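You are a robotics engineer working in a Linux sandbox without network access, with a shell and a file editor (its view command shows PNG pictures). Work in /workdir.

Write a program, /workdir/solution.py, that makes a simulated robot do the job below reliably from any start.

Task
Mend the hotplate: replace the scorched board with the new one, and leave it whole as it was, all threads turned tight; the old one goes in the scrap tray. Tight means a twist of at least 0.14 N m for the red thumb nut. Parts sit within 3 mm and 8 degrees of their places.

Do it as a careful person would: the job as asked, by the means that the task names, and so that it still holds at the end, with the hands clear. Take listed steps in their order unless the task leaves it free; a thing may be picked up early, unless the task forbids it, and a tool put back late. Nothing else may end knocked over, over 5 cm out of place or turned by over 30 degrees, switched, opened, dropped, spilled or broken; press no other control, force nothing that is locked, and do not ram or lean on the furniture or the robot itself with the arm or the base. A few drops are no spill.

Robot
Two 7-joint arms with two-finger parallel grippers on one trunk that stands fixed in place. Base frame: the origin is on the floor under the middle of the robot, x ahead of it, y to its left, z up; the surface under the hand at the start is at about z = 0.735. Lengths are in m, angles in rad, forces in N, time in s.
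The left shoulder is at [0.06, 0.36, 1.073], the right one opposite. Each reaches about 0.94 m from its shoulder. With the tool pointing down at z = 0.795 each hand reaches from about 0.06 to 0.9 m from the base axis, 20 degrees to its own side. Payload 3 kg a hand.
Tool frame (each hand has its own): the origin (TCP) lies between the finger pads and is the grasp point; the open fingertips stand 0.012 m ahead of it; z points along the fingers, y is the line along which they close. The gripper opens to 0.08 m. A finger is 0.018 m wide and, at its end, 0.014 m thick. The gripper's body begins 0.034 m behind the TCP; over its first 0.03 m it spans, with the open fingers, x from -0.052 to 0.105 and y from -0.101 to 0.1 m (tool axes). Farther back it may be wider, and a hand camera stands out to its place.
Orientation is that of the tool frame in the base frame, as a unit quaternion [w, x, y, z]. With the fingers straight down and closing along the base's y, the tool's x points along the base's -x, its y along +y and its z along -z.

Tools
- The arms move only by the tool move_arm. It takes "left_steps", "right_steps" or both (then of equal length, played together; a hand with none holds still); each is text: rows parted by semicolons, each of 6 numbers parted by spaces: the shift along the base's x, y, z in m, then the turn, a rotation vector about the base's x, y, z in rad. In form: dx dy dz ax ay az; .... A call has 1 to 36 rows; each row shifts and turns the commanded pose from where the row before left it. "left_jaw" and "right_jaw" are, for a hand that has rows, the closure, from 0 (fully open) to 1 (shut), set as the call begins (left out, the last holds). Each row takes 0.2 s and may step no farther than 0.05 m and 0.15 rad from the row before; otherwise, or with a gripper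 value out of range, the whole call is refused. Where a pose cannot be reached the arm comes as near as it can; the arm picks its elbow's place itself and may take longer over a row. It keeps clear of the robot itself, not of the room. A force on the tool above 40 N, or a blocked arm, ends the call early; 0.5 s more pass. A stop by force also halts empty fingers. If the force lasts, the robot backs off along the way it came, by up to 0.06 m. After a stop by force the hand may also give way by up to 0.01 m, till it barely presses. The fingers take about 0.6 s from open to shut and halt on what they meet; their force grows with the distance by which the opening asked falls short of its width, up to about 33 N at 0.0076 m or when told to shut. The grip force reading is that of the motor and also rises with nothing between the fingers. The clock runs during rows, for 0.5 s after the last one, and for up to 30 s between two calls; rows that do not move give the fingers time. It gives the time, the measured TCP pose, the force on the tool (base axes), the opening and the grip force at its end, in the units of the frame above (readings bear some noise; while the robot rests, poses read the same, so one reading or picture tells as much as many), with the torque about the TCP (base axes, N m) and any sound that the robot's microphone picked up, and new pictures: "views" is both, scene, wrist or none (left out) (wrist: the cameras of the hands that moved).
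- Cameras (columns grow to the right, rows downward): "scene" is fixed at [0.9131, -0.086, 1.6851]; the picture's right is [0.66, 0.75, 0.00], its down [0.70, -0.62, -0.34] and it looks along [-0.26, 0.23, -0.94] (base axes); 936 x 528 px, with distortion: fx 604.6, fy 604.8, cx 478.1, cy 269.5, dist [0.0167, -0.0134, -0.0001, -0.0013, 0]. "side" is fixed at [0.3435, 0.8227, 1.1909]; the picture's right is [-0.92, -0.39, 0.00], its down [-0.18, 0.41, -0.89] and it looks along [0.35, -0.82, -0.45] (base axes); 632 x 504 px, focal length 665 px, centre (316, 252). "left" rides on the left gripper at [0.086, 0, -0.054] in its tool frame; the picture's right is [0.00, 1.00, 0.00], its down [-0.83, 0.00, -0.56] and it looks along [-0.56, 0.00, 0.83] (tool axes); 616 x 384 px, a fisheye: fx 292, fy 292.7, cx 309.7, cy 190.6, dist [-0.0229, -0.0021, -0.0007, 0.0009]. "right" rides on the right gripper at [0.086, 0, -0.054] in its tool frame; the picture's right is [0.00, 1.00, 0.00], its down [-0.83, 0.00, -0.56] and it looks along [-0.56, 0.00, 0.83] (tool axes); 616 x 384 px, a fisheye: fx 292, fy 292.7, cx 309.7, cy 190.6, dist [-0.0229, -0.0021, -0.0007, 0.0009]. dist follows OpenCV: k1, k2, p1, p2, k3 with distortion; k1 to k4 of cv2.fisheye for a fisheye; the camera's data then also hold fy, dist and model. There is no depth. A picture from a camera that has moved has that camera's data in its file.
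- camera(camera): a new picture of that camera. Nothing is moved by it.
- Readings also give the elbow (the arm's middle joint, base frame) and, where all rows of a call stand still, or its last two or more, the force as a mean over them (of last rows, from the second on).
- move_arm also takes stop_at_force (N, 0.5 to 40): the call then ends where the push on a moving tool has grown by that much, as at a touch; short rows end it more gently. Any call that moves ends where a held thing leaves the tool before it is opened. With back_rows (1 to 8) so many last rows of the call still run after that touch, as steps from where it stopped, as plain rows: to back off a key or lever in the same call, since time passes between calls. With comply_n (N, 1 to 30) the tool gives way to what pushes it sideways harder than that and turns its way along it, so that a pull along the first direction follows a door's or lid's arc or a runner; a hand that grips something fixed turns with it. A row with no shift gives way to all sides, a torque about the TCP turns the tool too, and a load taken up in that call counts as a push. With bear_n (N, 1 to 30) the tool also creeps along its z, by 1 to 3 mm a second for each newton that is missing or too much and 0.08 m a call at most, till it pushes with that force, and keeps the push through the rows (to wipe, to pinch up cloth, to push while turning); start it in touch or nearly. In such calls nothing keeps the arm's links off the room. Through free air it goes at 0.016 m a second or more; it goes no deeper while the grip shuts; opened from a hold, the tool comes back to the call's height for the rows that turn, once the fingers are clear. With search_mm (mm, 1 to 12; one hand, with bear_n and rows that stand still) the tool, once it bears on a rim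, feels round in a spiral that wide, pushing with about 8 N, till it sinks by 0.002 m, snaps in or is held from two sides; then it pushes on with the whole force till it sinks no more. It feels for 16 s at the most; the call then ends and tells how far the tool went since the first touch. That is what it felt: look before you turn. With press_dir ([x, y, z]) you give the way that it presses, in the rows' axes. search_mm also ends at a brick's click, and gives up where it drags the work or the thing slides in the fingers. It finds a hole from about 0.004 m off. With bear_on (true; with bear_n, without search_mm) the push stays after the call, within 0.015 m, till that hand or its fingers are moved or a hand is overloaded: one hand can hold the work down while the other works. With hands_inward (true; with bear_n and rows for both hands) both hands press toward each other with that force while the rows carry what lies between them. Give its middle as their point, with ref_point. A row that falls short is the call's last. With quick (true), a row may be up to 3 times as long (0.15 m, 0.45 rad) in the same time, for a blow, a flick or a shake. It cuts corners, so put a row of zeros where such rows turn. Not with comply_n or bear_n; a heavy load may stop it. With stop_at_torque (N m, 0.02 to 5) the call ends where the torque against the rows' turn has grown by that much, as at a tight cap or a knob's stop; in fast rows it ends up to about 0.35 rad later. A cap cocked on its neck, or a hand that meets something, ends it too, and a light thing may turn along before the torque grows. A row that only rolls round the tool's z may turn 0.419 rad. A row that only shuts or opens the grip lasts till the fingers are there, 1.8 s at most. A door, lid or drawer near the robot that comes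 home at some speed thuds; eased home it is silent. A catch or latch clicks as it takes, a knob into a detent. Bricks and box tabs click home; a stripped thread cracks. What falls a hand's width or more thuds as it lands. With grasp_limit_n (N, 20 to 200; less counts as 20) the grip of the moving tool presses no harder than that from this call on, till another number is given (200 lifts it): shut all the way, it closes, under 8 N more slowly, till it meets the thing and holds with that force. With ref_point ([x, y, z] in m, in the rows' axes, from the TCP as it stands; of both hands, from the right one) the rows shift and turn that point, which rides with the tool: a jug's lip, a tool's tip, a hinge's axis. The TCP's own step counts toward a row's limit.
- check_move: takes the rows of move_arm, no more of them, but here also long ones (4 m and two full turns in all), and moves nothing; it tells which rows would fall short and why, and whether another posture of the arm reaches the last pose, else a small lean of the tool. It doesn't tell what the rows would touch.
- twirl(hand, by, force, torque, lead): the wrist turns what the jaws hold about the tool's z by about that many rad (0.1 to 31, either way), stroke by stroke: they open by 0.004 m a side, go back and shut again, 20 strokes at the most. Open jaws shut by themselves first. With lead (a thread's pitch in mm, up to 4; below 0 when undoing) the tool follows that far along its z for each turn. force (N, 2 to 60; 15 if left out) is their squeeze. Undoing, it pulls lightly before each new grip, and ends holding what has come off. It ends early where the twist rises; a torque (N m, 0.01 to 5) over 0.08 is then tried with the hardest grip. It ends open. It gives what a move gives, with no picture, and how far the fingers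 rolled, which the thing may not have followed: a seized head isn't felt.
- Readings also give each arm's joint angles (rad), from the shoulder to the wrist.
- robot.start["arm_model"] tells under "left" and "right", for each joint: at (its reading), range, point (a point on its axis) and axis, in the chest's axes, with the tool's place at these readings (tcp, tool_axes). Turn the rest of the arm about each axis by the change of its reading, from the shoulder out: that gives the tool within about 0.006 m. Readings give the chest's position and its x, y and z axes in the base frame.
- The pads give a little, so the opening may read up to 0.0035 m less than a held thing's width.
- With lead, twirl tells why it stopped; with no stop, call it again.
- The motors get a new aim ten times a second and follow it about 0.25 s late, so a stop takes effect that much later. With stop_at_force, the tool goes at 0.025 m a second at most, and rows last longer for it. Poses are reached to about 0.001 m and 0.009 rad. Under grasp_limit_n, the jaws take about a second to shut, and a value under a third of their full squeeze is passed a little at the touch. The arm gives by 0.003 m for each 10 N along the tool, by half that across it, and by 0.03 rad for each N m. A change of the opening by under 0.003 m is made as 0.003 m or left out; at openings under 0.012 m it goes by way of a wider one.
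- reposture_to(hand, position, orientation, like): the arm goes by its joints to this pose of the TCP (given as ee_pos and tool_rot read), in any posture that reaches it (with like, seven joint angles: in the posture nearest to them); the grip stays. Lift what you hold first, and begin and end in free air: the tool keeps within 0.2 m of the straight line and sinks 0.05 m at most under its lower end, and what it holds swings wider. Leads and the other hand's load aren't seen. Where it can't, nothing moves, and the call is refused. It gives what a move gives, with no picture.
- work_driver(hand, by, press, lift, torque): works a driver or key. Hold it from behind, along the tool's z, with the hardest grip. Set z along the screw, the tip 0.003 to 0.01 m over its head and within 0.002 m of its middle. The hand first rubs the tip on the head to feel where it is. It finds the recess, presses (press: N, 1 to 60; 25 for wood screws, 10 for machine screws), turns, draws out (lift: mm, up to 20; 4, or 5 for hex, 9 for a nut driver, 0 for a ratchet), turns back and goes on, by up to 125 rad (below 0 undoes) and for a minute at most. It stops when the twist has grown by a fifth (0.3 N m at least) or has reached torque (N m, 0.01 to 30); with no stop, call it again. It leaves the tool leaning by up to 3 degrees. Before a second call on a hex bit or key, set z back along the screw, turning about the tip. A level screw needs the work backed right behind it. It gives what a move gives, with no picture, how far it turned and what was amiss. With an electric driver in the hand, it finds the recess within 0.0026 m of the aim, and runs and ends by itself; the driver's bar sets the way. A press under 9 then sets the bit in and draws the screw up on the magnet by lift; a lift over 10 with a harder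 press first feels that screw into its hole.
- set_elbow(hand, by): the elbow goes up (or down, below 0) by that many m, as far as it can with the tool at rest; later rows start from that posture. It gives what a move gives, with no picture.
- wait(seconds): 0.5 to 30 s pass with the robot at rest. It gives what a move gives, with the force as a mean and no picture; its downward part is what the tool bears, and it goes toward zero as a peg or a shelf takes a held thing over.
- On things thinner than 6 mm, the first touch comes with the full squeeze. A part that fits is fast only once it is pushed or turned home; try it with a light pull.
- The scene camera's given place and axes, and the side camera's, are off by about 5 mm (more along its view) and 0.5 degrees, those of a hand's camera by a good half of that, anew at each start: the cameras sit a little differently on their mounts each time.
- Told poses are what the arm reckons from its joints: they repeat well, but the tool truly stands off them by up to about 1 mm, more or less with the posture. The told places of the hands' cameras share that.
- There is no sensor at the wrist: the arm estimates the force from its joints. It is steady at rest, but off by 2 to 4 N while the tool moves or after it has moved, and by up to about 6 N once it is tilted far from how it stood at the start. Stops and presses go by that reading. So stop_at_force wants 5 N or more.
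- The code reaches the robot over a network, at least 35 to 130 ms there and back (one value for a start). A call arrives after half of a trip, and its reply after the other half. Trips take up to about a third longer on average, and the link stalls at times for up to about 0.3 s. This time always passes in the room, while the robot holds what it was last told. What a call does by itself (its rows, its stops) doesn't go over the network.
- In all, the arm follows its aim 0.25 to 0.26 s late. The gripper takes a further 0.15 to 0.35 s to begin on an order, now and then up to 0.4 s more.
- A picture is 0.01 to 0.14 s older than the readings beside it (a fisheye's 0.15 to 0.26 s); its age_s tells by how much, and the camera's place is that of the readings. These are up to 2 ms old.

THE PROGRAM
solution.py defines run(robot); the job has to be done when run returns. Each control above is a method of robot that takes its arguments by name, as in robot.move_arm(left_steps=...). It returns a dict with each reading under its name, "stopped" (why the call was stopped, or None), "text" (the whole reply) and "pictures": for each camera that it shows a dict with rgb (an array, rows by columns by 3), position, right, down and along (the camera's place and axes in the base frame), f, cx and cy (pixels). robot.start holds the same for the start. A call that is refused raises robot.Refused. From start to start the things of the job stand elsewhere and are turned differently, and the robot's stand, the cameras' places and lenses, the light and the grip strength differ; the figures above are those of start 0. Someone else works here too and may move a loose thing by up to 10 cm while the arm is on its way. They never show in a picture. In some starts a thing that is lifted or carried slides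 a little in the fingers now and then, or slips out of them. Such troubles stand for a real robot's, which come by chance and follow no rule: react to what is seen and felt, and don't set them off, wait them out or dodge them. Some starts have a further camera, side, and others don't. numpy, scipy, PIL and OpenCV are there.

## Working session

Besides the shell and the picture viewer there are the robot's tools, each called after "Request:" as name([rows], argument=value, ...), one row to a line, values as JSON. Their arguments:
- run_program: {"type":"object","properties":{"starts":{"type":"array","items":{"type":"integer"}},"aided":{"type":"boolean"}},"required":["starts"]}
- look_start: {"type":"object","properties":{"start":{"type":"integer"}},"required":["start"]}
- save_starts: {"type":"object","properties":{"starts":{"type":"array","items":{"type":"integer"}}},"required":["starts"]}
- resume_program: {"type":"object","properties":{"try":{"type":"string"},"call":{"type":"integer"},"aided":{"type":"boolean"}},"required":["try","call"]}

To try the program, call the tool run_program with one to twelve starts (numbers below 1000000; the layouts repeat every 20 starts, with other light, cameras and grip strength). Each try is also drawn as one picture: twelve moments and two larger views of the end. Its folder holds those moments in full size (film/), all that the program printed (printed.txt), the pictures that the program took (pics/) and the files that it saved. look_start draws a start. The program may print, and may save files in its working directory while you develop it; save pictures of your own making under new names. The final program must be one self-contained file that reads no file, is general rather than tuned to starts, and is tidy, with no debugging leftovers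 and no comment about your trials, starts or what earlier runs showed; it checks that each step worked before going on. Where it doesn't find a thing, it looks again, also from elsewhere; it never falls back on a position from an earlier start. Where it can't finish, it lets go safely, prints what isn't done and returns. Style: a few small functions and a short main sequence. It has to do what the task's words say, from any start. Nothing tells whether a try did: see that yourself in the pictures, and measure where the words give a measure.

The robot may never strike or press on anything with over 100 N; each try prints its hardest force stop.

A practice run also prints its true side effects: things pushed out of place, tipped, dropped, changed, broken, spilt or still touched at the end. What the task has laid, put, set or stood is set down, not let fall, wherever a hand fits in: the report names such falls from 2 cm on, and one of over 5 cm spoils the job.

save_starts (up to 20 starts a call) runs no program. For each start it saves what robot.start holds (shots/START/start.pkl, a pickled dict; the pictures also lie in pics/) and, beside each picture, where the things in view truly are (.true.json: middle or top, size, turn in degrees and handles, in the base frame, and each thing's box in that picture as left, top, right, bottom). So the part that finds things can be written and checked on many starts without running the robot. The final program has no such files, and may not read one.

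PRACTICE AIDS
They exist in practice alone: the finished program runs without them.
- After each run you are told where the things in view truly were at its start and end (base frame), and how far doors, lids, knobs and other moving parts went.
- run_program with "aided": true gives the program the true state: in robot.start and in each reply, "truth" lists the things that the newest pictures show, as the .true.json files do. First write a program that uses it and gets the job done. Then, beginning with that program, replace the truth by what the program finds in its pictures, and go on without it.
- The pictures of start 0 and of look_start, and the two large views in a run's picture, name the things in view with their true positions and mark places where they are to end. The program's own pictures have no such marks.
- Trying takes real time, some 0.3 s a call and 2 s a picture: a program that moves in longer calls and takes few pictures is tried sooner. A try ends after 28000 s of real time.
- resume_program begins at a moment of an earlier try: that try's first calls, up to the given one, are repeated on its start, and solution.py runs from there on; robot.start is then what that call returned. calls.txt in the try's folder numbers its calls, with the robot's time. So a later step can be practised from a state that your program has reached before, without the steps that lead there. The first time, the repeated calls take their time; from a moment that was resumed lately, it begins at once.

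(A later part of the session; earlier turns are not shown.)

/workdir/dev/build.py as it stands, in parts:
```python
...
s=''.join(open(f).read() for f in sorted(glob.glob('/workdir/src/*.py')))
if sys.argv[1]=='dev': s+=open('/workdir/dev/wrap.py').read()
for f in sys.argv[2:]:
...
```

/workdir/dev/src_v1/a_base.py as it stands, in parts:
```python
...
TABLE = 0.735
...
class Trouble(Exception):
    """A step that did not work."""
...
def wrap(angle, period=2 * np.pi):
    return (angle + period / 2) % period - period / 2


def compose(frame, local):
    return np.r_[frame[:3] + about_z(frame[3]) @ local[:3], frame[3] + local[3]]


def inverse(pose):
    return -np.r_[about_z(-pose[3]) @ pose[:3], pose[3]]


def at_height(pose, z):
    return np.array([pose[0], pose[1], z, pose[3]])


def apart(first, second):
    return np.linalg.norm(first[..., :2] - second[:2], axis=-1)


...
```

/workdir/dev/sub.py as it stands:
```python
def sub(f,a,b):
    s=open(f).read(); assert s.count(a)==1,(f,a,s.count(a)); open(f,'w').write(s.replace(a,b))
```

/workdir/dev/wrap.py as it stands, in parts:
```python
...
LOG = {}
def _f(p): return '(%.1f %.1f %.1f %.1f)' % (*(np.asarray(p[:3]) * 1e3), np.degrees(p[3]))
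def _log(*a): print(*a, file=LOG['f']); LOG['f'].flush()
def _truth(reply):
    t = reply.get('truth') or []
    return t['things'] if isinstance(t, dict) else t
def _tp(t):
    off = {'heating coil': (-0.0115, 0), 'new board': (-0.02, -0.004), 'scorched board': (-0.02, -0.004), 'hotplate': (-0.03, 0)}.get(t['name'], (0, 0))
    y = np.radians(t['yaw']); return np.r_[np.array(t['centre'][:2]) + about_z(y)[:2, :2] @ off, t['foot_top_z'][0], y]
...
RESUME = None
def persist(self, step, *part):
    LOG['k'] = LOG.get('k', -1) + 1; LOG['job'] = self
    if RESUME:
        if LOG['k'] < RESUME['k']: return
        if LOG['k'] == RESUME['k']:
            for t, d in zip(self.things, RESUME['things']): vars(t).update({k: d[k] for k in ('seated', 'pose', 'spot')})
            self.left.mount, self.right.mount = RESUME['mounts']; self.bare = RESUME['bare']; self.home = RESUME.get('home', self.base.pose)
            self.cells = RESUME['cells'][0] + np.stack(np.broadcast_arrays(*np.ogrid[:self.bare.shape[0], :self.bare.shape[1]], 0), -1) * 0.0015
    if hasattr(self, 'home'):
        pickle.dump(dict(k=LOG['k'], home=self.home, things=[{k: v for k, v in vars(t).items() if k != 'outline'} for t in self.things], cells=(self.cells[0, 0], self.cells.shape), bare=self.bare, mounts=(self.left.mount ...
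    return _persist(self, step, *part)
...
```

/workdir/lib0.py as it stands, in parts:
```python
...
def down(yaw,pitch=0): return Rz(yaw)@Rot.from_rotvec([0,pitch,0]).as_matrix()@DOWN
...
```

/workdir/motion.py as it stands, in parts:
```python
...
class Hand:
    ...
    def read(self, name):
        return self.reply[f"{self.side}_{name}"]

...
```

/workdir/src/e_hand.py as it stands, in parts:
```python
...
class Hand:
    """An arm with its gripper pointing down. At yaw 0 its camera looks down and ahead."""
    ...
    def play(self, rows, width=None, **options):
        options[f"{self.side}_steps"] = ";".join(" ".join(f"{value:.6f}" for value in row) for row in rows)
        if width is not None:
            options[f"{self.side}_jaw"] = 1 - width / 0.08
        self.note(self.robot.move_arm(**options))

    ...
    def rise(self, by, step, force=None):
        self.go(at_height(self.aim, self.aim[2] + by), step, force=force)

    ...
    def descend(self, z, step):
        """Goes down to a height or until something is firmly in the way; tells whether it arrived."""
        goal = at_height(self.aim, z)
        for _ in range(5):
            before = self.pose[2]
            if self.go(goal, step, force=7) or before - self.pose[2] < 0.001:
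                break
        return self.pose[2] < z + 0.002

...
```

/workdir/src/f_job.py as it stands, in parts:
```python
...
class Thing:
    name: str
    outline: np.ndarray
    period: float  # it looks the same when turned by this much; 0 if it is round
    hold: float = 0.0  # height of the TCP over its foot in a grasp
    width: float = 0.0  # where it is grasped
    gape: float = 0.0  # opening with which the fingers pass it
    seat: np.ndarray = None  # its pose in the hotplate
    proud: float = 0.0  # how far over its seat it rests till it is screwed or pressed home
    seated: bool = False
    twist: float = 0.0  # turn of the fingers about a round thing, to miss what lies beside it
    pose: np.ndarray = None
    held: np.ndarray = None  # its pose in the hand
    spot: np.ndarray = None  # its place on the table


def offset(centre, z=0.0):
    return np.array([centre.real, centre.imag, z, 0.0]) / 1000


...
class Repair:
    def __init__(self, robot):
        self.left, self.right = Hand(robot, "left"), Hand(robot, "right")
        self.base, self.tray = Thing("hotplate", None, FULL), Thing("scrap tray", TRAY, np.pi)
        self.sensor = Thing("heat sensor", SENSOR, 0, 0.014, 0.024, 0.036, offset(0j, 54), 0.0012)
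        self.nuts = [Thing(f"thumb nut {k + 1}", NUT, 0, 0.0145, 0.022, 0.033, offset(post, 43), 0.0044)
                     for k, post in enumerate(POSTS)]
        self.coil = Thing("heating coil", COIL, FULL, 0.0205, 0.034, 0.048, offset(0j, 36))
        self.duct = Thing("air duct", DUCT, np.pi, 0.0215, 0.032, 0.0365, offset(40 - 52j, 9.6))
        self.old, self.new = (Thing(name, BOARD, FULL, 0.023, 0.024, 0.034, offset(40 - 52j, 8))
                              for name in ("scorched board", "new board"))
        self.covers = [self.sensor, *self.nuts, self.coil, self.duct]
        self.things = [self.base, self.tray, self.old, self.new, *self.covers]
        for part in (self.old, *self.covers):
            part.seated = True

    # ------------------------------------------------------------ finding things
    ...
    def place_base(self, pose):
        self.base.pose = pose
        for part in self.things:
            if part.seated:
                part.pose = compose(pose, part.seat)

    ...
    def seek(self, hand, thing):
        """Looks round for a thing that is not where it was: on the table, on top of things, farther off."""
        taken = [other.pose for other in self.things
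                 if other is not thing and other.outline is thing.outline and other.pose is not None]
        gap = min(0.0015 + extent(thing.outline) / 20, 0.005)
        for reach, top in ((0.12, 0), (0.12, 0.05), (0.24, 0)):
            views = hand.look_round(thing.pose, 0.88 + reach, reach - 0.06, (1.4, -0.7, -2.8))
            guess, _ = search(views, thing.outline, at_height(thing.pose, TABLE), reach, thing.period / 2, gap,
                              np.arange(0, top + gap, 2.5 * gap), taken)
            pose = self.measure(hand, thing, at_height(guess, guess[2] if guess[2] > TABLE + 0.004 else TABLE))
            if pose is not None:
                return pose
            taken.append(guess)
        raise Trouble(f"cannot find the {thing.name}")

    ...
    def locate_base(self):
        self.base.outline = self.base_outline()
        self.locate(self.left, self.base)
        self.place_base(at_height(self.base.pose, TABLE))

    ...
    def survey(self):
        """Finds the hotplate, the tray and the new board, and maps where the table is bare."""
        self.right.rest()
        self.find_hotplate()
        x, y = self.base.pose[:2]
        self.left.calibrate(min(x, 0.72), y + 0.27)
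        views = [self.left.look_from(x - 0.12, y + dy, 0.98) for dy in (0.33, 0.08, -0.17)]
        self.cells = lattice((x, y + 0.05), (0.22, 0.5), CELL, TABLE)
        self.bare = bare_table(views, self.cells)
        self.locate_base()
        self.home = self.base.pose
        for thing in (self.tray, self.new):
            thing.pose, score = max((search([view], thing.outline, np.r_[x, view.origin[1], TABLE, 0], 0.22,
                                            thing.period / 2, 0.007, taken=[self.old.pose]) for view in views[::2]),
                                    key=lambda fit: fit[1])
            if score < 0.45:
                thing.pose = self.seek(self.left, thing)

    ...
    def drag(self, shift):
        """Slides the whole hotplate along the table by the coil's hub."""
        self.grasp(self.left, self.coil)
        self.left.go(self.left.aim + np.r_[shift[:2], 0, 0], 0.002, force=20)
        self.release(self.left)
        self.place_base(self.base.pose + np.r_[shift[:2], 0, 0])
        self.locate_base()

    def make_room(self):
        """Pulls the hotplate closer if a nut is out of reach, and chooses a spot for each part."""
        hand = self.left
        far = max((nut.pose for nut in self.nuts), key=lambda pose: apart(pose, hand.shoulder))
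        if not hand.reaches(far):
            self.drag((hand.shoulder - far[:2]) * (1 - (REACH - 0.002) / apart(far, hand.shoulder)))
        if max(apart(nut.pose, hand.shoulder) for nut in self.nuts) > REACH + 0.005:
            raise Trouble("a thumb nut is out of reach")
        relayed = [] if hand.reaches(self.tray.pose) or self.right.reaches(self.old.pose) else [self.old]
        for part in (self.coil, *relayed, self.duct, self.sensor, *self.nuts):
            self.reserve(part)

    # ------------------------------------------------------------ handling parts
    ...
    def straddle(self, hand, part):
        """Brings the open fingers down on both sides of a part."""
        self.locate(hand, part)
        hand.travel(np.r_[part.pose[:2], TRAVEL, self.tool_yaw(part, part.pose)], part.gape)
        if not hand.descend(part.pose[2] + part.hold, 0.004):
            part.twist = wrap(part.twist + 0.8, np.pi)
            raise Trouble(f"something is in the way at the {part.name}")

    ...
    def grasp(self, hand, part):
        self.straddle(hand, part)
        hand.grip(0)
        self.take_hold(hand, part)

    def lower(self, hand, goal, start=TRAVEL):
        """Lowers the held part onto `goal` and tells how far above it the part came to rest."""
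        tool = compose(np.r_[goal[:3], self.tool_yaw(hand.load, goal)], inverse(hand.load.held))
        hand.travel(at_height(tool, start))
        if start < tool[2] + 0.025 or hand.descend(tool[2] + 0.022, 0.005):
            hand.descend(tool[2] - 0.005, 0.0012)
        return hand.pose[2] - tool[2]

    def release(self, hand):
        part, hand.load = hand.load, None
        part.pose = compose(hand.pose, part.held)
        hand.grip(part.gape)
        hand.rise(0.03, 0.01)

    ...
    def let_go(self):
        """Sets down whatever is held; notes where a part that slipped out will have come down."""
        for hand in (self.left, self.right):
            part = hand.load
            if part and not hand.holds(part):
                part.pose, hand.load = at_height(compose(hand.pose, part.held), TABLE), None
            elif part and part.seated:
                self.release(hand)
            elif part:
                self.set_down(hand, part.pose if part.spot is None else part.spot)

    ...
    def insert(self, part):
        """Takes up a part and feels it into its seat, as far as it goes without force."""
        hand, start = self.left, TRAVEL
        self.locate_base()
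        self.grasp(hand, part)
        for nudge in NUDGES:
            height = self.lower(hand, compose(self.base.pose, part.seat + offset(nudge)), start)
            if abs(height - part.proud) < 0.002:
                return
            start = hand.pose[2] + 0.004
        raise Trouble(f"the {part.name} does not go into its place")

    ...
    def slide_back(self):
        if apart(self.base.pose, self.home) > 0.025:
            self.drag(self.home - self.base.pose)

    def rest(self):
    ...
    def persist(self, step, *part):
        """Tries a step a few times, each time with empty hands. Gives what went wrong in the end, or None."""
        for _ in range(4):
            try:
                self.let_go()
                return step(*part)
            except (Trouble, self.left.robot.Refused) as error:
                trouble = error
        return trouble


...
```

```bash
cd /workdir; awk '/== scrap/{p=1} /== put_in air duct/{p=0} p' runs/018_start53/log.txt | cut -c1-170; echo; awk '/== scrap/{p=1} /== put_in new/{p=0} p' runs/018_start58/log.txt | cut -c1-170
```

```text
== scrap t907 call 284 real 1553
    mount [-1.05  4.53  5.16  1.75  0.62 -0.61] 231 0.388
    v313,316 scrap tray r0.008 s0.73 (713.1 -295.1 733.9 58.8) d(-1.2 1.3 -1.1 -0.1) err(0.1 0.9 -1.1 -0.2)
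    v319,322 board r0.008 s0.60 (647.8 -18.1 743.5 -94.9) d(-0.5 0.3 0.5 0.0) err(0.1 0.7 0.5 0.1)
     #324 move_ p[648.5 -18.1 766.5] F[-0.9, 0.9, 0.2] op0.0342   
   held (0.0 -0.0 -23.3 0.0)
     #328 move_ p[ 667.6 -113.9  836.2] F[1.1, 1.4, -0.3] op0.0   stopped in row 3 (right hand): the held thing left the tool; the commanded pose is now the
  !! TROUBLE in lower: the scorched board slipped out of the fingers
== scrap t964 call 328 real 1623
    mount [-1.    4.6   4.95  2.16  0.32  0.33] 224 0.424
    v357,360 scrap tray r0.008 s0.73 (713.0 -295.3 733.9 58.8) d(-0.1 -0.1 -1.1 -0.1) err(0.0 0.7 -1.1 -0.2)
    v363,366 board r0.008 s0.10 (676.8 -107.5 745.0 -40.0) d(9.2 6.4 10.0 5.2) err(28.9 -52.2 3.0 38.0) tilt10
    v369,372,375 board r0.12 s0.56 (649.0 -54.7 751.7 -77.7) d(-18.6 59.2 16.7 -32.5) err(1.1 0.6 9.7 0.3) tilt10
    v378,381 board r0.008 s0.44 (648.2 -54.7 753.0 -77.5) d(-0.8 -0.0 1.2 0.2) err(0.3 0.6 11.0 0.5) tilt10
     #383 move_ p[648.  -54.8 774.9] F[-0.1, 1.4, 1.4] op0.034   
   held (0.1 0.0 -23.3 0.0)
     #388 move_ p[ 706.  -314.8  784.8] F[-0.2, 1.5, 1.6] op0.0232   
     #389 move_ p[ 706.4 -314.1  767.4] F[0.6, -0.1, 2.7] op0.023   F@19
     #390 move_ p[ 706.4 -314.6  767.3] F[0.0, 2.0, 0.7] op0.023   F@5
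   lower -> 5.0
    v396,399 board r0.008 s0.69 (705.8 -315.1 739.1 58.5) d(-0.6 -0.6 0.1 -0.2) err(-0.3 1.1 0.1 -0.5)
    v402,405 scrap tray r0.008 s0.72 (713.2 -295.2 734.2 58.8) d(0.2 0.1 -0.8 0.1) err(0.2 0.8 -0.8 -0.2)
== put_in new board t1073 call 406 real 1753
    v409,412 hotplate r0.008 s0.66 (703.4 16.9 734.8 -94.9) d(-0.1 -0.1 -0.2 0.0) err(-0.2 0.1 -0.2 0.1)
    v415,418 board r0.008 s0.69 (759.4 237.1 735.2 58.6) d(0.8 -0.6 0.2 -0.2) err(0.3 0.3 0.2 -0.4)
     #420 move_ p[759.1 236.5 756.2] F[-0.3, -0.3, 1.1] op0.034   
   held (0.6 0.0 -22.5 0.0)
     #424 move_ p[647.7 -18.  785. ] F[-1.9, -0.2, -0.1] op0.0234   
     #425 move_ p[648.6 -18.6 768. ] F[-2.2, 1.0, -0.2] op0.0234   F@19
     #426 move_ p[648.8 -18.3 767.2] F[-1.6, 0.0, -1.2] op0.0234   F@6
   lower -> 1.7
    v432,435 hotplate r0.008 s0.70 (703.6 17.0 734.8 -95.0) d(0.2 0.0 -0.2 -0.1) err(0.0 0.1 -0.2 0.0)
    v438,441 board r0.008 s0.63 (647.7 -18.2 743.3 -94.7) d(-0.6 0.1 0.3 0.3) err(-0.1 0.5 0.3 0.3)

== scrap t880 call 284 real 1513
    mount [-0.17 -2.43 -4.25 -3.38  5.8  -4.05] 200 0.515
    v313,316 scrap tray r0.008 s0.77 (600.8 -240.8 733.9 -99.7) d(-3.0 0.9 -1.1 0.5) err(0.8 0.2 -1.1 0.3)
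    v319,322 board r0.008 s0.62 (569.1 20.4 743.5 -93.1) d(-0.9 -0.0 0.5 0.1) err(0.0 0.2 0.5 -0.1)
     #324 move_ p[568.8  20.8 767.6] F[-1.2, -2.3, -1.0] op0.0338   
   held (0.9 0.0 -24.7 -0.0)
     #326 move_ p[568.6  20.8 791.2] F[-2.0, -0.8, -1.6] op0.0   stopped in row 6 (right hand): the held thing left the tool; the commanded pose is now the
  !! TROUBLE in scrap: the scorched board slipped out of the fingers
== scrap t936 call 326 real 1584
    mount [-0.38 -2.26 -4.47 -2.74  7.   -5.03] 201 0.632
    v356,359 scrap tray r0.008 s0.77 (600.8 -240.9 733.9 -99.6) d(0.0 -0.1 -1.1 0.1) err(0.8 0.1 -1.1 0.4)
    v362,365 board r0.008 s0.60 (568.5 19.9 742.9 -92.7) d(-0.1 0.0 7.9 0.3) err(0.4 -0.3 -0.1 0.3)
     #367 move_ p[568.8  19.7 767.1] F[-2.0, -4.2, -1.4] op0.0342   
   held (-0.1 -0.0 -24.2 0.0)
     #372 move_ p[ 601.7 -261.2  785.9] F[-0.5, -1.7, -1.1] op0.0232   
     #373 move_ p[ 601.9 -261.1  763. ] F[-0.1, -3.2, 0.6] op0.0232   F@22
     #374 move_ p[ 601.6 -260.6  763. ] F[-0.4, -3.5, -0.2] op0.0232   F@5
   lower -> -0.2
    v380,383 board r0.008 s0.71 (601.8 -260.6 739.0 80.4) d(0.2 0.1 -0.0 -0.1) err(0.3 0.8 -0.0 0.4)
    v386,389 scrap tray r0.008 s0.76 (600.9 -241.0 734.1 -99.7) d(0.1 -0.0 -0.9 -0.1) err(0.9 0.0 -0.9 0.3)
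```

```bash
cd /workdir; awk '/== slide_back/{p=1} p' runs/018_start56/log.txt | cut -c1-170; echo; awk '/== make_room/{p=1} /== park/{p=0} p' runs/018_start56/log.txt | cut -c1-170; echo; awk '/== put_in thumb nut 2/{p=1} /== put_in thumb nut 1/{p=0} p' runs/018_start43/log.txt | cut -c1-170; cat dev/tl.py
```

```text
== slide_back t1878 call 670 real 3119
    v673,676 heating coil r0.008 s0.47 (739.9 143.9 771.3 -97.2) d(0.1 0.2 0.3 -1.0) err(0.5 -1.5 0.3 -0.2)
     #678 move_ p[739.6 143.6 791. ] F[-0.4, 1.5, 2.7] op0.0479   
   held (-0.2 0.0 -20.1 -0.0)
     #680 move_ p[746.9 141.  791. ] F[0.2, 1.3, 2.0] op0.0339   F@6
    v686,689 hotplate r0.008 s0.42 (750.9 141.4 735.7 -99.1) d(-17.1 8.5 0.7 -2.9) err(4.2 -1.4 0.7 -2.1)
    v692,695,698 hotplate r0.12 s0.73 (746.4 140.6 736.1 -96.7) d(-21.6 7.7 1.1 -0.5) err(-0.2 -2.2 1.1 0.3)
    v701,704 hotplate r0.008 s0.72 (746.7 140.9 735.4 -96.7) d(0.3 0.3 0.4 -0.1) err(0.1 -1.9 0.4 0.3)
end 1931.1 real 3200.5631861686707

== make_room t49 call 44 real 93
    v47,50 heating coil r0.008 s0.47 (768.0 133.0 770.9 -100.8) d(-0.0 0.1 -0.1 -1.0) err(0.0 -1.4 -0.1 -0.8)
     #52 move_ p[767.9 132.5 791.2] F[-0.6, 0.0, 1.9] op0.0479   
   held (-0.4 0.0 -20.4 0.0)
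     #54 move_ p[743.6 139.5 791.7] F[3.5, -0.6, 1.9] op0.0336   
    v60,63 hotplate r0.008 s0.72 (744.1 139.9 735.6 -97.7) d(1.9 0.5 0.6 2.0) err(-0.1 -0.8 0.6 0.3)
   spot heating coil (698.4 471.6 735.0 -120.2)
   spot air duct (824.4 429.6 735.0 -120.2)
   spot heat sensor (657.9 285.6 735.0 -277.7)
   spot thumb nut 1 (842.4 326.1 735.0 -277.7)
   spot thumb nut 2 (827.4 497.1 735.0 -277.7)
   spot thumb nut 3 (816.9 278.1 735.0 -277.7)

== put_in thumb nut 2 t1366 call 507 real 2218
    v510,513 hotplate r0.008 s0.76 (641.0 78.7 735.0 -80.1) d(-0.1 0.0 -0.0 0.0) err(-0.8 -0.8 -0.0 -0.1)
    v516,519 red thumb nut r0.008 s0.70 (734.1 370.6 735.0 -106.0) d(0.0 -0.1 0.0 0.0) err(0.1 -0.4 0.0 0.0)
     #521 move_ p[733.9 370.9 749.1] F[-1.1, 0.5, -0.4] op0.0326   
   held (0.2 0.0 -14.0 0.0)
     #524 move_ p[719.2 256.6 834.9] F[-0.1, -0.6, -0.3] op0.0  thud stopped in row 4 (left hand): the held thing left the tool; the commanded pose is now the 
  !! TROUBLE in lower: the thumb nut 2 slipped out of the fingers
== put_in thumb nut 2 t1392 call 524 real 2263
    v527,530 hotplate r0.008 s0.76 (641.2 78.6 735.1 -80.1) d(0.2 -0.1 0.1 0.0) err(-0.6 -0.9 0.1 -0.1)
    v533,536 red thumb nut r0.008 s0.16 (706.5 265.9 730.4 -94.5) d(-12.7 9.5 -4.6 0.0) err(-20.5 -41.1 -4.6 0.0)
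    v539,542,545 red thumb nut r0.12 s0.78 (726.2 306.7 735.8 -94.5) d(7.0 50.3 0.8 0.0) err(-0.8 -0.3 0.8 0.0)
    v548,551 red thumb nut r0.008 s0.73 (726.3 306.9 734.9 -94.5) d(0.1 0.2 -0.1 0.0) err(-0.7 -0.1 -0.1 0.0)
     #553 move_ p[726.7 306.7 748.7] F[-1.5, 0.0, -0.3] op0.0335   
   held (-0.0 -0.0 -13.8 0.0)
     #557 move_ p[704.3 130.9 813.6] F[-1.2, -0.3, -0.3] op0.0207   
     #558 move_ p[704.4 131.  796. ] F[-1.3, 0.2, -0.6] op0.0207   F@18
     #559 move_ p[704.4 131.  796. ] F[-2.5, 0.5, 0.6] op0.0207   F@4
   lower -> 4.2
     #560 twirl p[702.7 132.4 793.9] F[-0.9, 0.9, 0.2] op0.0327 18.5  
    v564,567 red thumb nut r0.008 s0.70 (702.8 131.9 780.2 -241.0) d(0.1 -0.5 0.3 0.0) err(-0.2 -0.1 0.2 0.0)
     #569 move_ p[702.9 132.2 794.4] F[-1.8, -0.7, -0.2] op0.0334   
     #570 twirl p[702.8 132.6 793.7] F[-0.7, 0.6, 0.3] op0.0339 18.5  
    v574,577 red thumb nut r0.008 s0.68 (701.6 133.0 777.9 -241.3) d(-1.2 0.4 -0.1 0.0) err(-0.4 0.0 -0.1 0.0)
     #579 move_ p[701.7 133.2 792.5] F[-1.6, -0.1, -0.3] op0.0329   
     #580 twirl p[701.3 133.3 792.4] F[-2.3, 0.9, 0.2] op0.0338 1.117  the twist at the wrist rose to the torque asked for
    v584,587 hotplate r0.008 s0.73 (639.1 79.7 735.0 -79.6) d(-2.1 1.1 0.0 0.6) err(-0.2 -0.7 0.0 -0.6)
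    v590,593 red thumb nut r0.008 s0.69 (701.6 132.9 777.5 -79.6) d(0.2 -0.0 -0.5 0.0) err(-0.4 -1.1 -0.5 0.0)
exec(open('/workdir/dev/maps.py').read())
def timeline(run):
    last={}
    for n in ns(run):
        d=pickle.load(open(f'/workdir/runs/{run}/v{n}.pkl','rb'))
        for t in d['truth']:
            if t['name'] in ('air duct','heat sensor','heating coil','new board','scorched board','scrap','hotplate'):
                c=np.array(t.get('centre',t.get('top')))[:2]; k=t['name']
                if k in last and np.linalg.norm(c-last[k][0])>0.012 and d['load']!=k and last[k][2]!=k: print(run,k,'moved',last[k][0],'->',c,'between v',last[k][1],n,'hand',d['pose'].round(3))
                last[k]=(c,n,d['load'])
            if d['load'] and (t['name']==d['load'] or 'nut' in t['name'] and 'nut' in d['load']) and np.hypot(*(np.array(t['centre'][:2])-d['pose'][:2]))<0.03 and t['centre'][2]>0.8 and t['tilt']>2: print(run,n,d['load'],'tilt',t['tilt'],'foot-tcp',round((t['foot_top_z'][0]-d['pose'][2])*1e3,1))
```

```bash
cd /workdir; cat > dev/stats.py <<'E'
import re,glob,sys,collections,numpy as np
def rows(pat):
    for f in sorted(glob.glob(f'/workdir/runs/{pat}/log.txt')):
        step=''
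        for l in open(f):
            if l.startswith('=='): step=l[3:].split(' t')[0] if 'thumb' not in l else l[3:].split(' nut')[0]
            m=re.match(r'\s+v([\d,]+) (.*) r([\d.]+) s(-?[\d.]+) \((.*?)\) d\((.*?)\) ?(?:err\((.*?)\))?(.*)',l)
            if m: yield dict(run=f.split('/')[-2],step=step,v=m[1],kind=m[2],r=float(m[3]),s=float(m[4]),p=np.array(m[5].split(),float),d=np.array(m[6].split(),float),e=np.array(m[7].split(),float) if m[7] else None,l=l.strip())
if __name__=='__main__':
    G=collections.defaultdict(list)
    for r in rows(sys.argv[1]):
        ok=r['e'] is None or np.hypot(*r['e'][:2])<5
        G[(r['kind'],r['r'],ok)].append(r)
    for k in sorted(G):
        s=np.array([r['s'] for r in G[k]]); e=np.array([r['e'] for r in G[k] if r['e'] is not None])
        print(k,len(s),'score',s.min(),np.median(s),s.max(), ('err sd',e.std(0).round(2),'max',np.abs(e).max(0)) if len(e) and k[2] else '')
E
python3 dev/stats.py '018_*'; grep -A3 "make_room" runs/018_start53/log.txt | cut -c1-150; grep -c slide_back runs/018_start53/log.txt; tail -5 runs/018_start53/log.txt | cut -c1-150; grep -h "twirl" runs/018_start4[12]/log.txt | cut -c1-170
```

```text
('air duct', 0.008, np.False_) 1 score 0.59 0.59 0.59 
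('air duct', 0.008, np.True_) 53 score 0.67 0.77 0.84 ('err sd', array([0.59, 0.75, 0.2 , 0.44]), 'max', array([1.8, 2. , 0.6, 0.8]))
('air duct', 0.12, np.True_) 2 score 0.72 0.7849999999999999 0.85 ('err sd', array([0.15, 0.05, 0.25, 0.15]), 'max', array([0.3, 1. , 1.4, 0.5]))
('board', 0.008, np.False_) 1 score 0.1 0.1 0.1 
('board', 0.008, np.True_) 50 score 0.44 0.64 0.71 ('err sd', array([0.54, 0.61, 1.53, 0.36]), 'max', array([ 2. ,  1.5, 11. ,  0.9]))
('board', 0.12, np.True_) 1 score 0.56 0.56 0.56 ('err sd', array([0., 0., 0., 0.]), 'max', array([1.1, 0.6, 9.7, 0.3]))
('board', 0.22, np.False_) 12 score 0.27 0.31 0.35 
('board', 0.22, np.True_) 12 score 0.62 0.675 0.73 ('err sd', array([0.96, 1.1 , 0.  , 0.32]), 'max', array([1.8, 1.9, 0. , 0.6]))
('heat sensor', 0.008, np.True_) 48 score 0.68 0.75 0.8 ('err sd', array([0.55, 0.64, 0.44, 0.  ]), 'max', array([1.1, 1.4, 0.9, 0. ]))
('heat sensor', 0.12, np.True_) 1 score 0.73 0.73 0.73 ('err sd', array([0., 0., 0., 0.]), 'max', array([0.5, 0.4, 0.8, 0. ]))
('heating coil', 0.008, np.True_) 48 score 0.47 0.61 0.67 ('err sd', array([0.63, 0.8 , 0.25, 0.37]), 'max', array([1.9, 2.5, 0.6, 0.9]))
('hotplate', 0.006, np.False_) 2 score 0.72 0.725 0.73 
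('hotplate', 0.006, np.True_) 10 score 0.69 0.74 0.77 ('err sd', array([2.28, 2.53, 0.  , 0.27]), 'max', array([4.2, 4.4, 0. , 0.7]))
('hotplate', 0.008, np.True_) 258 score 0.42 0.73 0.8 ('err sd', array([0.7 , 0.75, 0.28, 0.35]), 'max', array([4.2, 1.9, 1. , 2.1]))
('hotplate', 0.12, np.True_) 1 score 0.73 0.73 0.73 ('err sd', array([0., 0., 0., 0.]), 'max', array([0.2, 2.2, 1.1, 0.3]))
('red thumb nut', 0.008, np.False_) 1 score 0.16 0.16 0.16 
('red thumb nut', 0.008, np.True_) 279 score 0.64 0.71 0.76 ('err sd', array([0.6 , 0.72, 0.25, 0.  ]), 'max', array([2. , 1.9, 0.7, 0. ]))
('red thumb nut', 0.12, np.True_) 2 score 0.75 0.765 0.78 ('err sd', array([1.2, 0.5, 0.1, 0. ]), 'max', array([1.6, 0.7, 0.8, 0. ]))
('scrap tray', 0.008, np.True_) 26 score 0.7 0.765 0.8 ('err sd', array([0.57, 0.6 , 0.21, 0.24]), 'max', array([1.1, 1.2, 1.1, 0.5]))
('scrap tray', 0.22, np.False_) 5 score 0.3 0.31 0.35 
('scrap tray', 0.22, True) 19 score 0.31 0.7 0.75 ('err sd', array([0.28, 1.22, 0.  , 0.4 ]), 'max', array([2. , 3.9, 0. , 0.7]))
('winding', 0.35, True) 12 score 0.78 0.815 0.85 
== make_room t50 call 44 real 89
   spot heating coil (655.9 295.6 735.0 -94.9)
   spot air duct (700.9 175.6 735.0 -27.4)
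   spot heat sensor (607.9 178.6 735.0 -274.9)
1
     #727 move_ p[698.4  21.2 803.5] F[-1.1, 1.1, 2.1] op0.023  snap F@16
    v732,735 hotplate r0.008 s0.73 (698.7 21.1 735.1 -94.3) d(0.2 -0.2 0.1 0.0) err(0.6 0.2 0.1 -0.3)
    v738,741 heat sensor r0.008 s0.78 (698.9 21.1 789.6 -94.3) d(0.2 -0.1 0.6 0.0) err(0.9 0.1 0.6 0.0)
== slide_back t2021 call 741 real 3221
end 2025.3 real 3225.029308080673
     #89 twirl p[591.1  34.9 796.3] F[0.0, -0.4, 0.2] op0.0331 -16.057  
     #99 twirl p[591.2  35.3 796.6] F[0.0, 0.0, -0.2] op0.0328 -16.057  
     #109 twirl p[590.8  36.8 802.8] F[0.0, -0.8, 0.1] op0.0211 -6.632  it has come off its thread and is still held
     #139 twirl p[673.1 152.  794.7] F[-0.2, -0.8, -0.3] op0.0331 -16.232  
     #149 twirl p[673.2 151.9 797.1] F[0.2, -0.8, -1.7] op0.034 -16.232  
     #159 twirl p[672.8 152.9 803.2] F[0.3, -0.8, -0.3] op0.0211 -6.807  it has come off its thread and is still held
     #189 twirl p[531.3 167.6 794.8] F[0.0, -0.4, 1.0] op0.034 -16.232  
     #199 twirl p[530.7 168.6 796.7] F[-0.9, 0.8, 0.2] op0.0331 -16.232  
     #209 twirl p[530.8 169.3 803.1] F[-0.6, 0.3, -0.8] op0.0211 -6.807  it has come off its thread and is still held
     #453 twirl p[526.1 169.6 794.3] F[0.1, 0.2, -0.4] op0.034 18.5  
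     #463 twirl p[521.4 170.6 792.8] F[-0.9, -0.9, -0.2] op0.0338 18.5  
     #473 twirl p[519.8 171.1 791.3] F[-1.0, -0.1, 0.1] op0.0337 1.117  the twist at the wrist rose to the torque asked for
     #507 twirl p[661.1 161.5 794.8] F[-0.9, -1.0, -0.3] op0.0331 18.326  
     #517 twirl p[659.8 162.  792.4] F[-0.9, -0.4, -0.2] op0.0331 18.326  
     #527 twirl p[659.2 162.3 791.6] F[0.2, -0.2, 0.5] op0.0337 1.484  the twist at the wrist rose to the torque asked for
     #561 twirl p[578.2  44.1 795. ] F[-0.1, -1.3, -0.2] op0.0328 18.5  
     #571 twirl p[575.6  44.7 792.8] F[-0.8, -0.5, -0.1] op0.0338 18.5  
     #581 twirl p[574.4  44.7 792.2] F[0.1, -1.7, -0.2] op0.0337 1.536  the twist at the wrist rose to the torque asked for
     #89 twirl p[677.7 114.4 793.3] F[-0.3, -0.1, 1.6] op0.034 -15.882  
     #99 twirl p[677.6 115.1 796. ] F[-0.9, -0.7, 0.9] op0.0329 -15.882  
     #109 twirl p[677.4 116.2 803.2] F[-0.6, -0.9, 0.8] op0.0211 -6.458  it has come off its thread and is still held
     #139 twirl p[741.3 241.9 792.9] F[-0.3, -0.4, 1.2] op0.034 -16.057  
     #149 twirl p[740.8 243.8 795.8] F[0.0, -1.4, 0.4] op0.0329 -16.057  
     #159 twirl p[740.6 243.8 801.6] F[0.2, -0.3, 1.0] op0.0211 -6.632  it has come off its thread and is still held
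     #189 twirl p[598.2 236.9 792.9] F[-0.2, 1.0, 0.1] op0.034 -16.232  
     #199 twirl p[598.4 237.1 795.2] F[0.1, -0.3, -0.9] op0.034 -16.232  
     #209 twirl p[598.4 237.7 802.6] F[-0.3, 0.1, 0.9] op0.0211 -6.807  it has come off its thread and is still held
     #452 twirl p[596.4 236.8 797.1] F[-1.3, -1.0, 1.3] op0.0329 18.326  
     #462 twirl p[593.4 236.  794.3] F[-1.2, 1.1, 2.4] op0.034 18.326  
     #472 twirl p[593.  235.1 792.2] F[-0.1, 1.6, 0.8] op0.0337 1.484  the twist at the wrist rose to the torque asked for
     #506 twirl p[734.  246.1 796.3] F[0.4, -1.6, 0.5] op0.0329 18.151  
     #516 twirl p[733.4 246.7 794.6] F[-1.6, -0.2, 1.2] op0.034 18.151  
     #526 twirl p[733.6 247.  793.5] F[0.8, 0.3, 0.2] op0.0337 1.798  the twist at the wrist rose to the torque asked for
     #560 twirl p[671.8 118.2 796. ] F[0.0, 0.6, 1.2] op0.0337 18.5  
     #570 twirl p[670.1 117.9 793.6] F[0.4, 0.1, 1.8] op0.0337 18.5  
     #580 twirl p[669.8 118.2 791.5] F[-0.4, -0.5, 0.6] op0.0337 1.117  the twist at the wrist rose to the torque asked for
```

```bash
cd /workdir; cp -r src dev/src_v2; cat dev/sub.py; python3 - <<'E'
exec(open('dev/sub.py').read())
f='src/f_job.py'
sub(f,'''    proud: float = 0.0  # how far over its seat it rests till it is screwed or pressed home
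''','''    rests: tuple = (-0.002, 0.006)  # how far over its seat it may stop when it has gone in
''')
sub(f,"offset(0j, 54), 0.0012)","offset(0j, 54), (-0.001, 0.005))")
sub(f,"offset(post, 43), 0.0044)","offset(post, 43), (0.0024, 0.0064))")
sub(f,"0.034, offset(40 - 52j, 8))","0.034, offset(40 - 52j, 8), (-0.002, 0.004))")
sub(f,"if abs(height - part.proud) < 0.002:","if part.rests[0] < height < part.rests[1]:")
sub(f,'''        for reach, top in ((0.12, 0), (0.12, 0.05), (0.24, 0)):
''','''        for reach, top in ((0.12, 0.055), (0.12, 0), (0.24, 0)):
''')
sub(f,'''        if not hand.descend(part.pose[2] + part.hold, 0.004):
''','''        if hand.descend(part.pose[2] + part.hold, 0.004) > 0.0055:
''')
sub(f,"hand.descend(tool[2] + 0.022, 0.005):","hand.descend(tool[2] + 0.022, 0.005) < 0.002:")
sub('src/e_hand.py','''tells whether it arrived."""
        goal''','''tells how far short it fell."""
        goal''')
sub('src/e_hand.py',"return self.pose[2] < z + 0.002","return self.pose[2] - z")
sub(f,'''                part.pose, hand.load = at_height(compose(hand.pose, part.held), TABLE), None
''','''                part.pose, hand.load = compose(hand.pose, part.held), None
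                part.pose = self.seek(hand, part)
''')
sub(f,"Sets down whatever is held; notes where a part that slipped out will have come down.","Sets down whatever is held, and looks where a part that slipped out has come down.")
sub(f,'''        self.grasp(self.left, self.coil)
        self.left.go(self.left.aim + np.r_[shift[:2], 0, 0], 0.002, force=20)
        self.release(self.left)
        self.place_base(self.base.pose + np.r_[shift[:2], 0, 0])
        self.locate_base()
''','''        hand = self.left
        self.grasp(hand, self.coil)
        start = hand.pose
        hand.rise(0.002, 0.001)
        hand.go(hand.aim + np.r_[shift, 0, 0], 0.002, force=20)
        self.dragged += (hand.pose - start)[:2]
        self.place_base(self.base.pose + (hand.pose - start) * [1, 1, 0, 0])
        self.release(hand)
        self.locate_base()
''')
sub(f,'''        if apart(self.base.pose, self.home) > 0.025:
            self.drag(self.home - self.base.pose)
''','''        if np.linalg.norm(self.dragged) > 0.008:
            self.drag(-self.dragged)
''')
sub(f,"        self.home = self.base.pose\n","")
sub(f,'''        for part in (self.old, *self.covers):
            part.seated = True
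''','''        self.dragged = np.zeros(2)
        for part in (self.old, *self.covers):
            part.seated = True
''')
sub(f,"for _ in range(4):\n            try:","for _ in range(7):\n            try:")
w='dev/wrap.py'
sub(w,"self.home = RESUME.get('home', self.base.pose)","self.dragged = RESUME.get('dragged', np.zeros(2))")
sub(w,"if hasattr(self, 'home'):","if hasattr(self, 'bare'):")
sub(w,"home=self.home","dragged=self.dragged")
E
cat > dev/x_drop.py <<'E'
# drops each part once per step, at a random point of its carry
_rng = None
_th = Repair.take_hold
def take_hold(self, hand, part):
    _th(self, hand, part)
    key = (LOG['k'],)
    if key not in LOG.setdefault('dropped', set()) and LOG['k'] >= 2 and LOG['k'] < 16 and _rng.random() < P_DROP:
        LOG['phase'] = _rng.choice(['up', 'travel', 'down'], p=[.2, .65, .15])
    LOG['dropped'].add(key)
Repair.take_hold = take_hold
P_DROP = 1.0
_go = Hand.go
def go(self, pose, step=0.04, width=None, force=None):
    ph = LOG.get('phase'); s = pose - self.aim
    kind = 'travel' if np.hypot(*s[:2]) > 0.03 else 'up' if s[2] > 0.015 else 'down' if s[2] < -0.008 else None
    if self.load and ph and ph == kind and not self.load.seated:
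        LOG['phase'] = None; part = self.load; f = _rng.uniform(0.1, 0.95)
        _go(self, self.aim + f * s, step)
        p0 = self.pose
        n = np.linalg.norm(s[:3]); d = s * min(1 - f, 0.08 / n)
        self.play([np.r_[d[:3], 0, 0, 0] / 2] * 2, part.width + 0.014); self.aim = self.pose
        self.robot.wait(seconds=2)
        r = self.robot.r.camera(camera='scene'); self.robot.n += 1
        T = _truth(r); name = 'red thumb nut' if 'nut' in part.name else part.name
        T = [t for t in T if t['name'] == name]
        B = LOG['job'].base.pose
        _log('  DROP', part.name, ph, 'at', _f(compose(inverse(B), p0)), '->', *[f"{_f(compose(inverse(B), _tp(t)))} tilt{t['tilt']}" for t in T])
        raise Trouble('dropped')
    return _go(self, pose, step, width, force)
Hand.go = go
def _run(robot):
    global _rng
    _rng = np.random.default_rng(int(abs(robot.start['pictures']['scene']['rgb'].astype(int).sum())))
    job = Repair(robot)
    steps = [(job.survey,), (job.make_room,), *((job.park, part) for part in job.covers), (job.scrap,), *((job.put_in, part) for part in (job.new, *job.covers[::-1])), (job.slide_back,), (job.rest,)]
    lost = []
    for step in steps:
        if step[-1] in lost: LOG['k'] += 1; continue
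        if t := job.persist(*step):
            _log('FAIL', t); print('FAIL', t)
            if step[-1] not in (*job.nuts, job.sensor) or step[-1].seated: break
            lost.append(step[-1])
    job.persist(job.rest)
E
python3 dev/build.py dev dev/x_drop.py
```

```text
def sub(f,a,b):
    s=open(f).read(); assert s.count(a)==1,(f,a,s.count(a)); open(f,'w').write(s.replace(a,b))
872 lines
```

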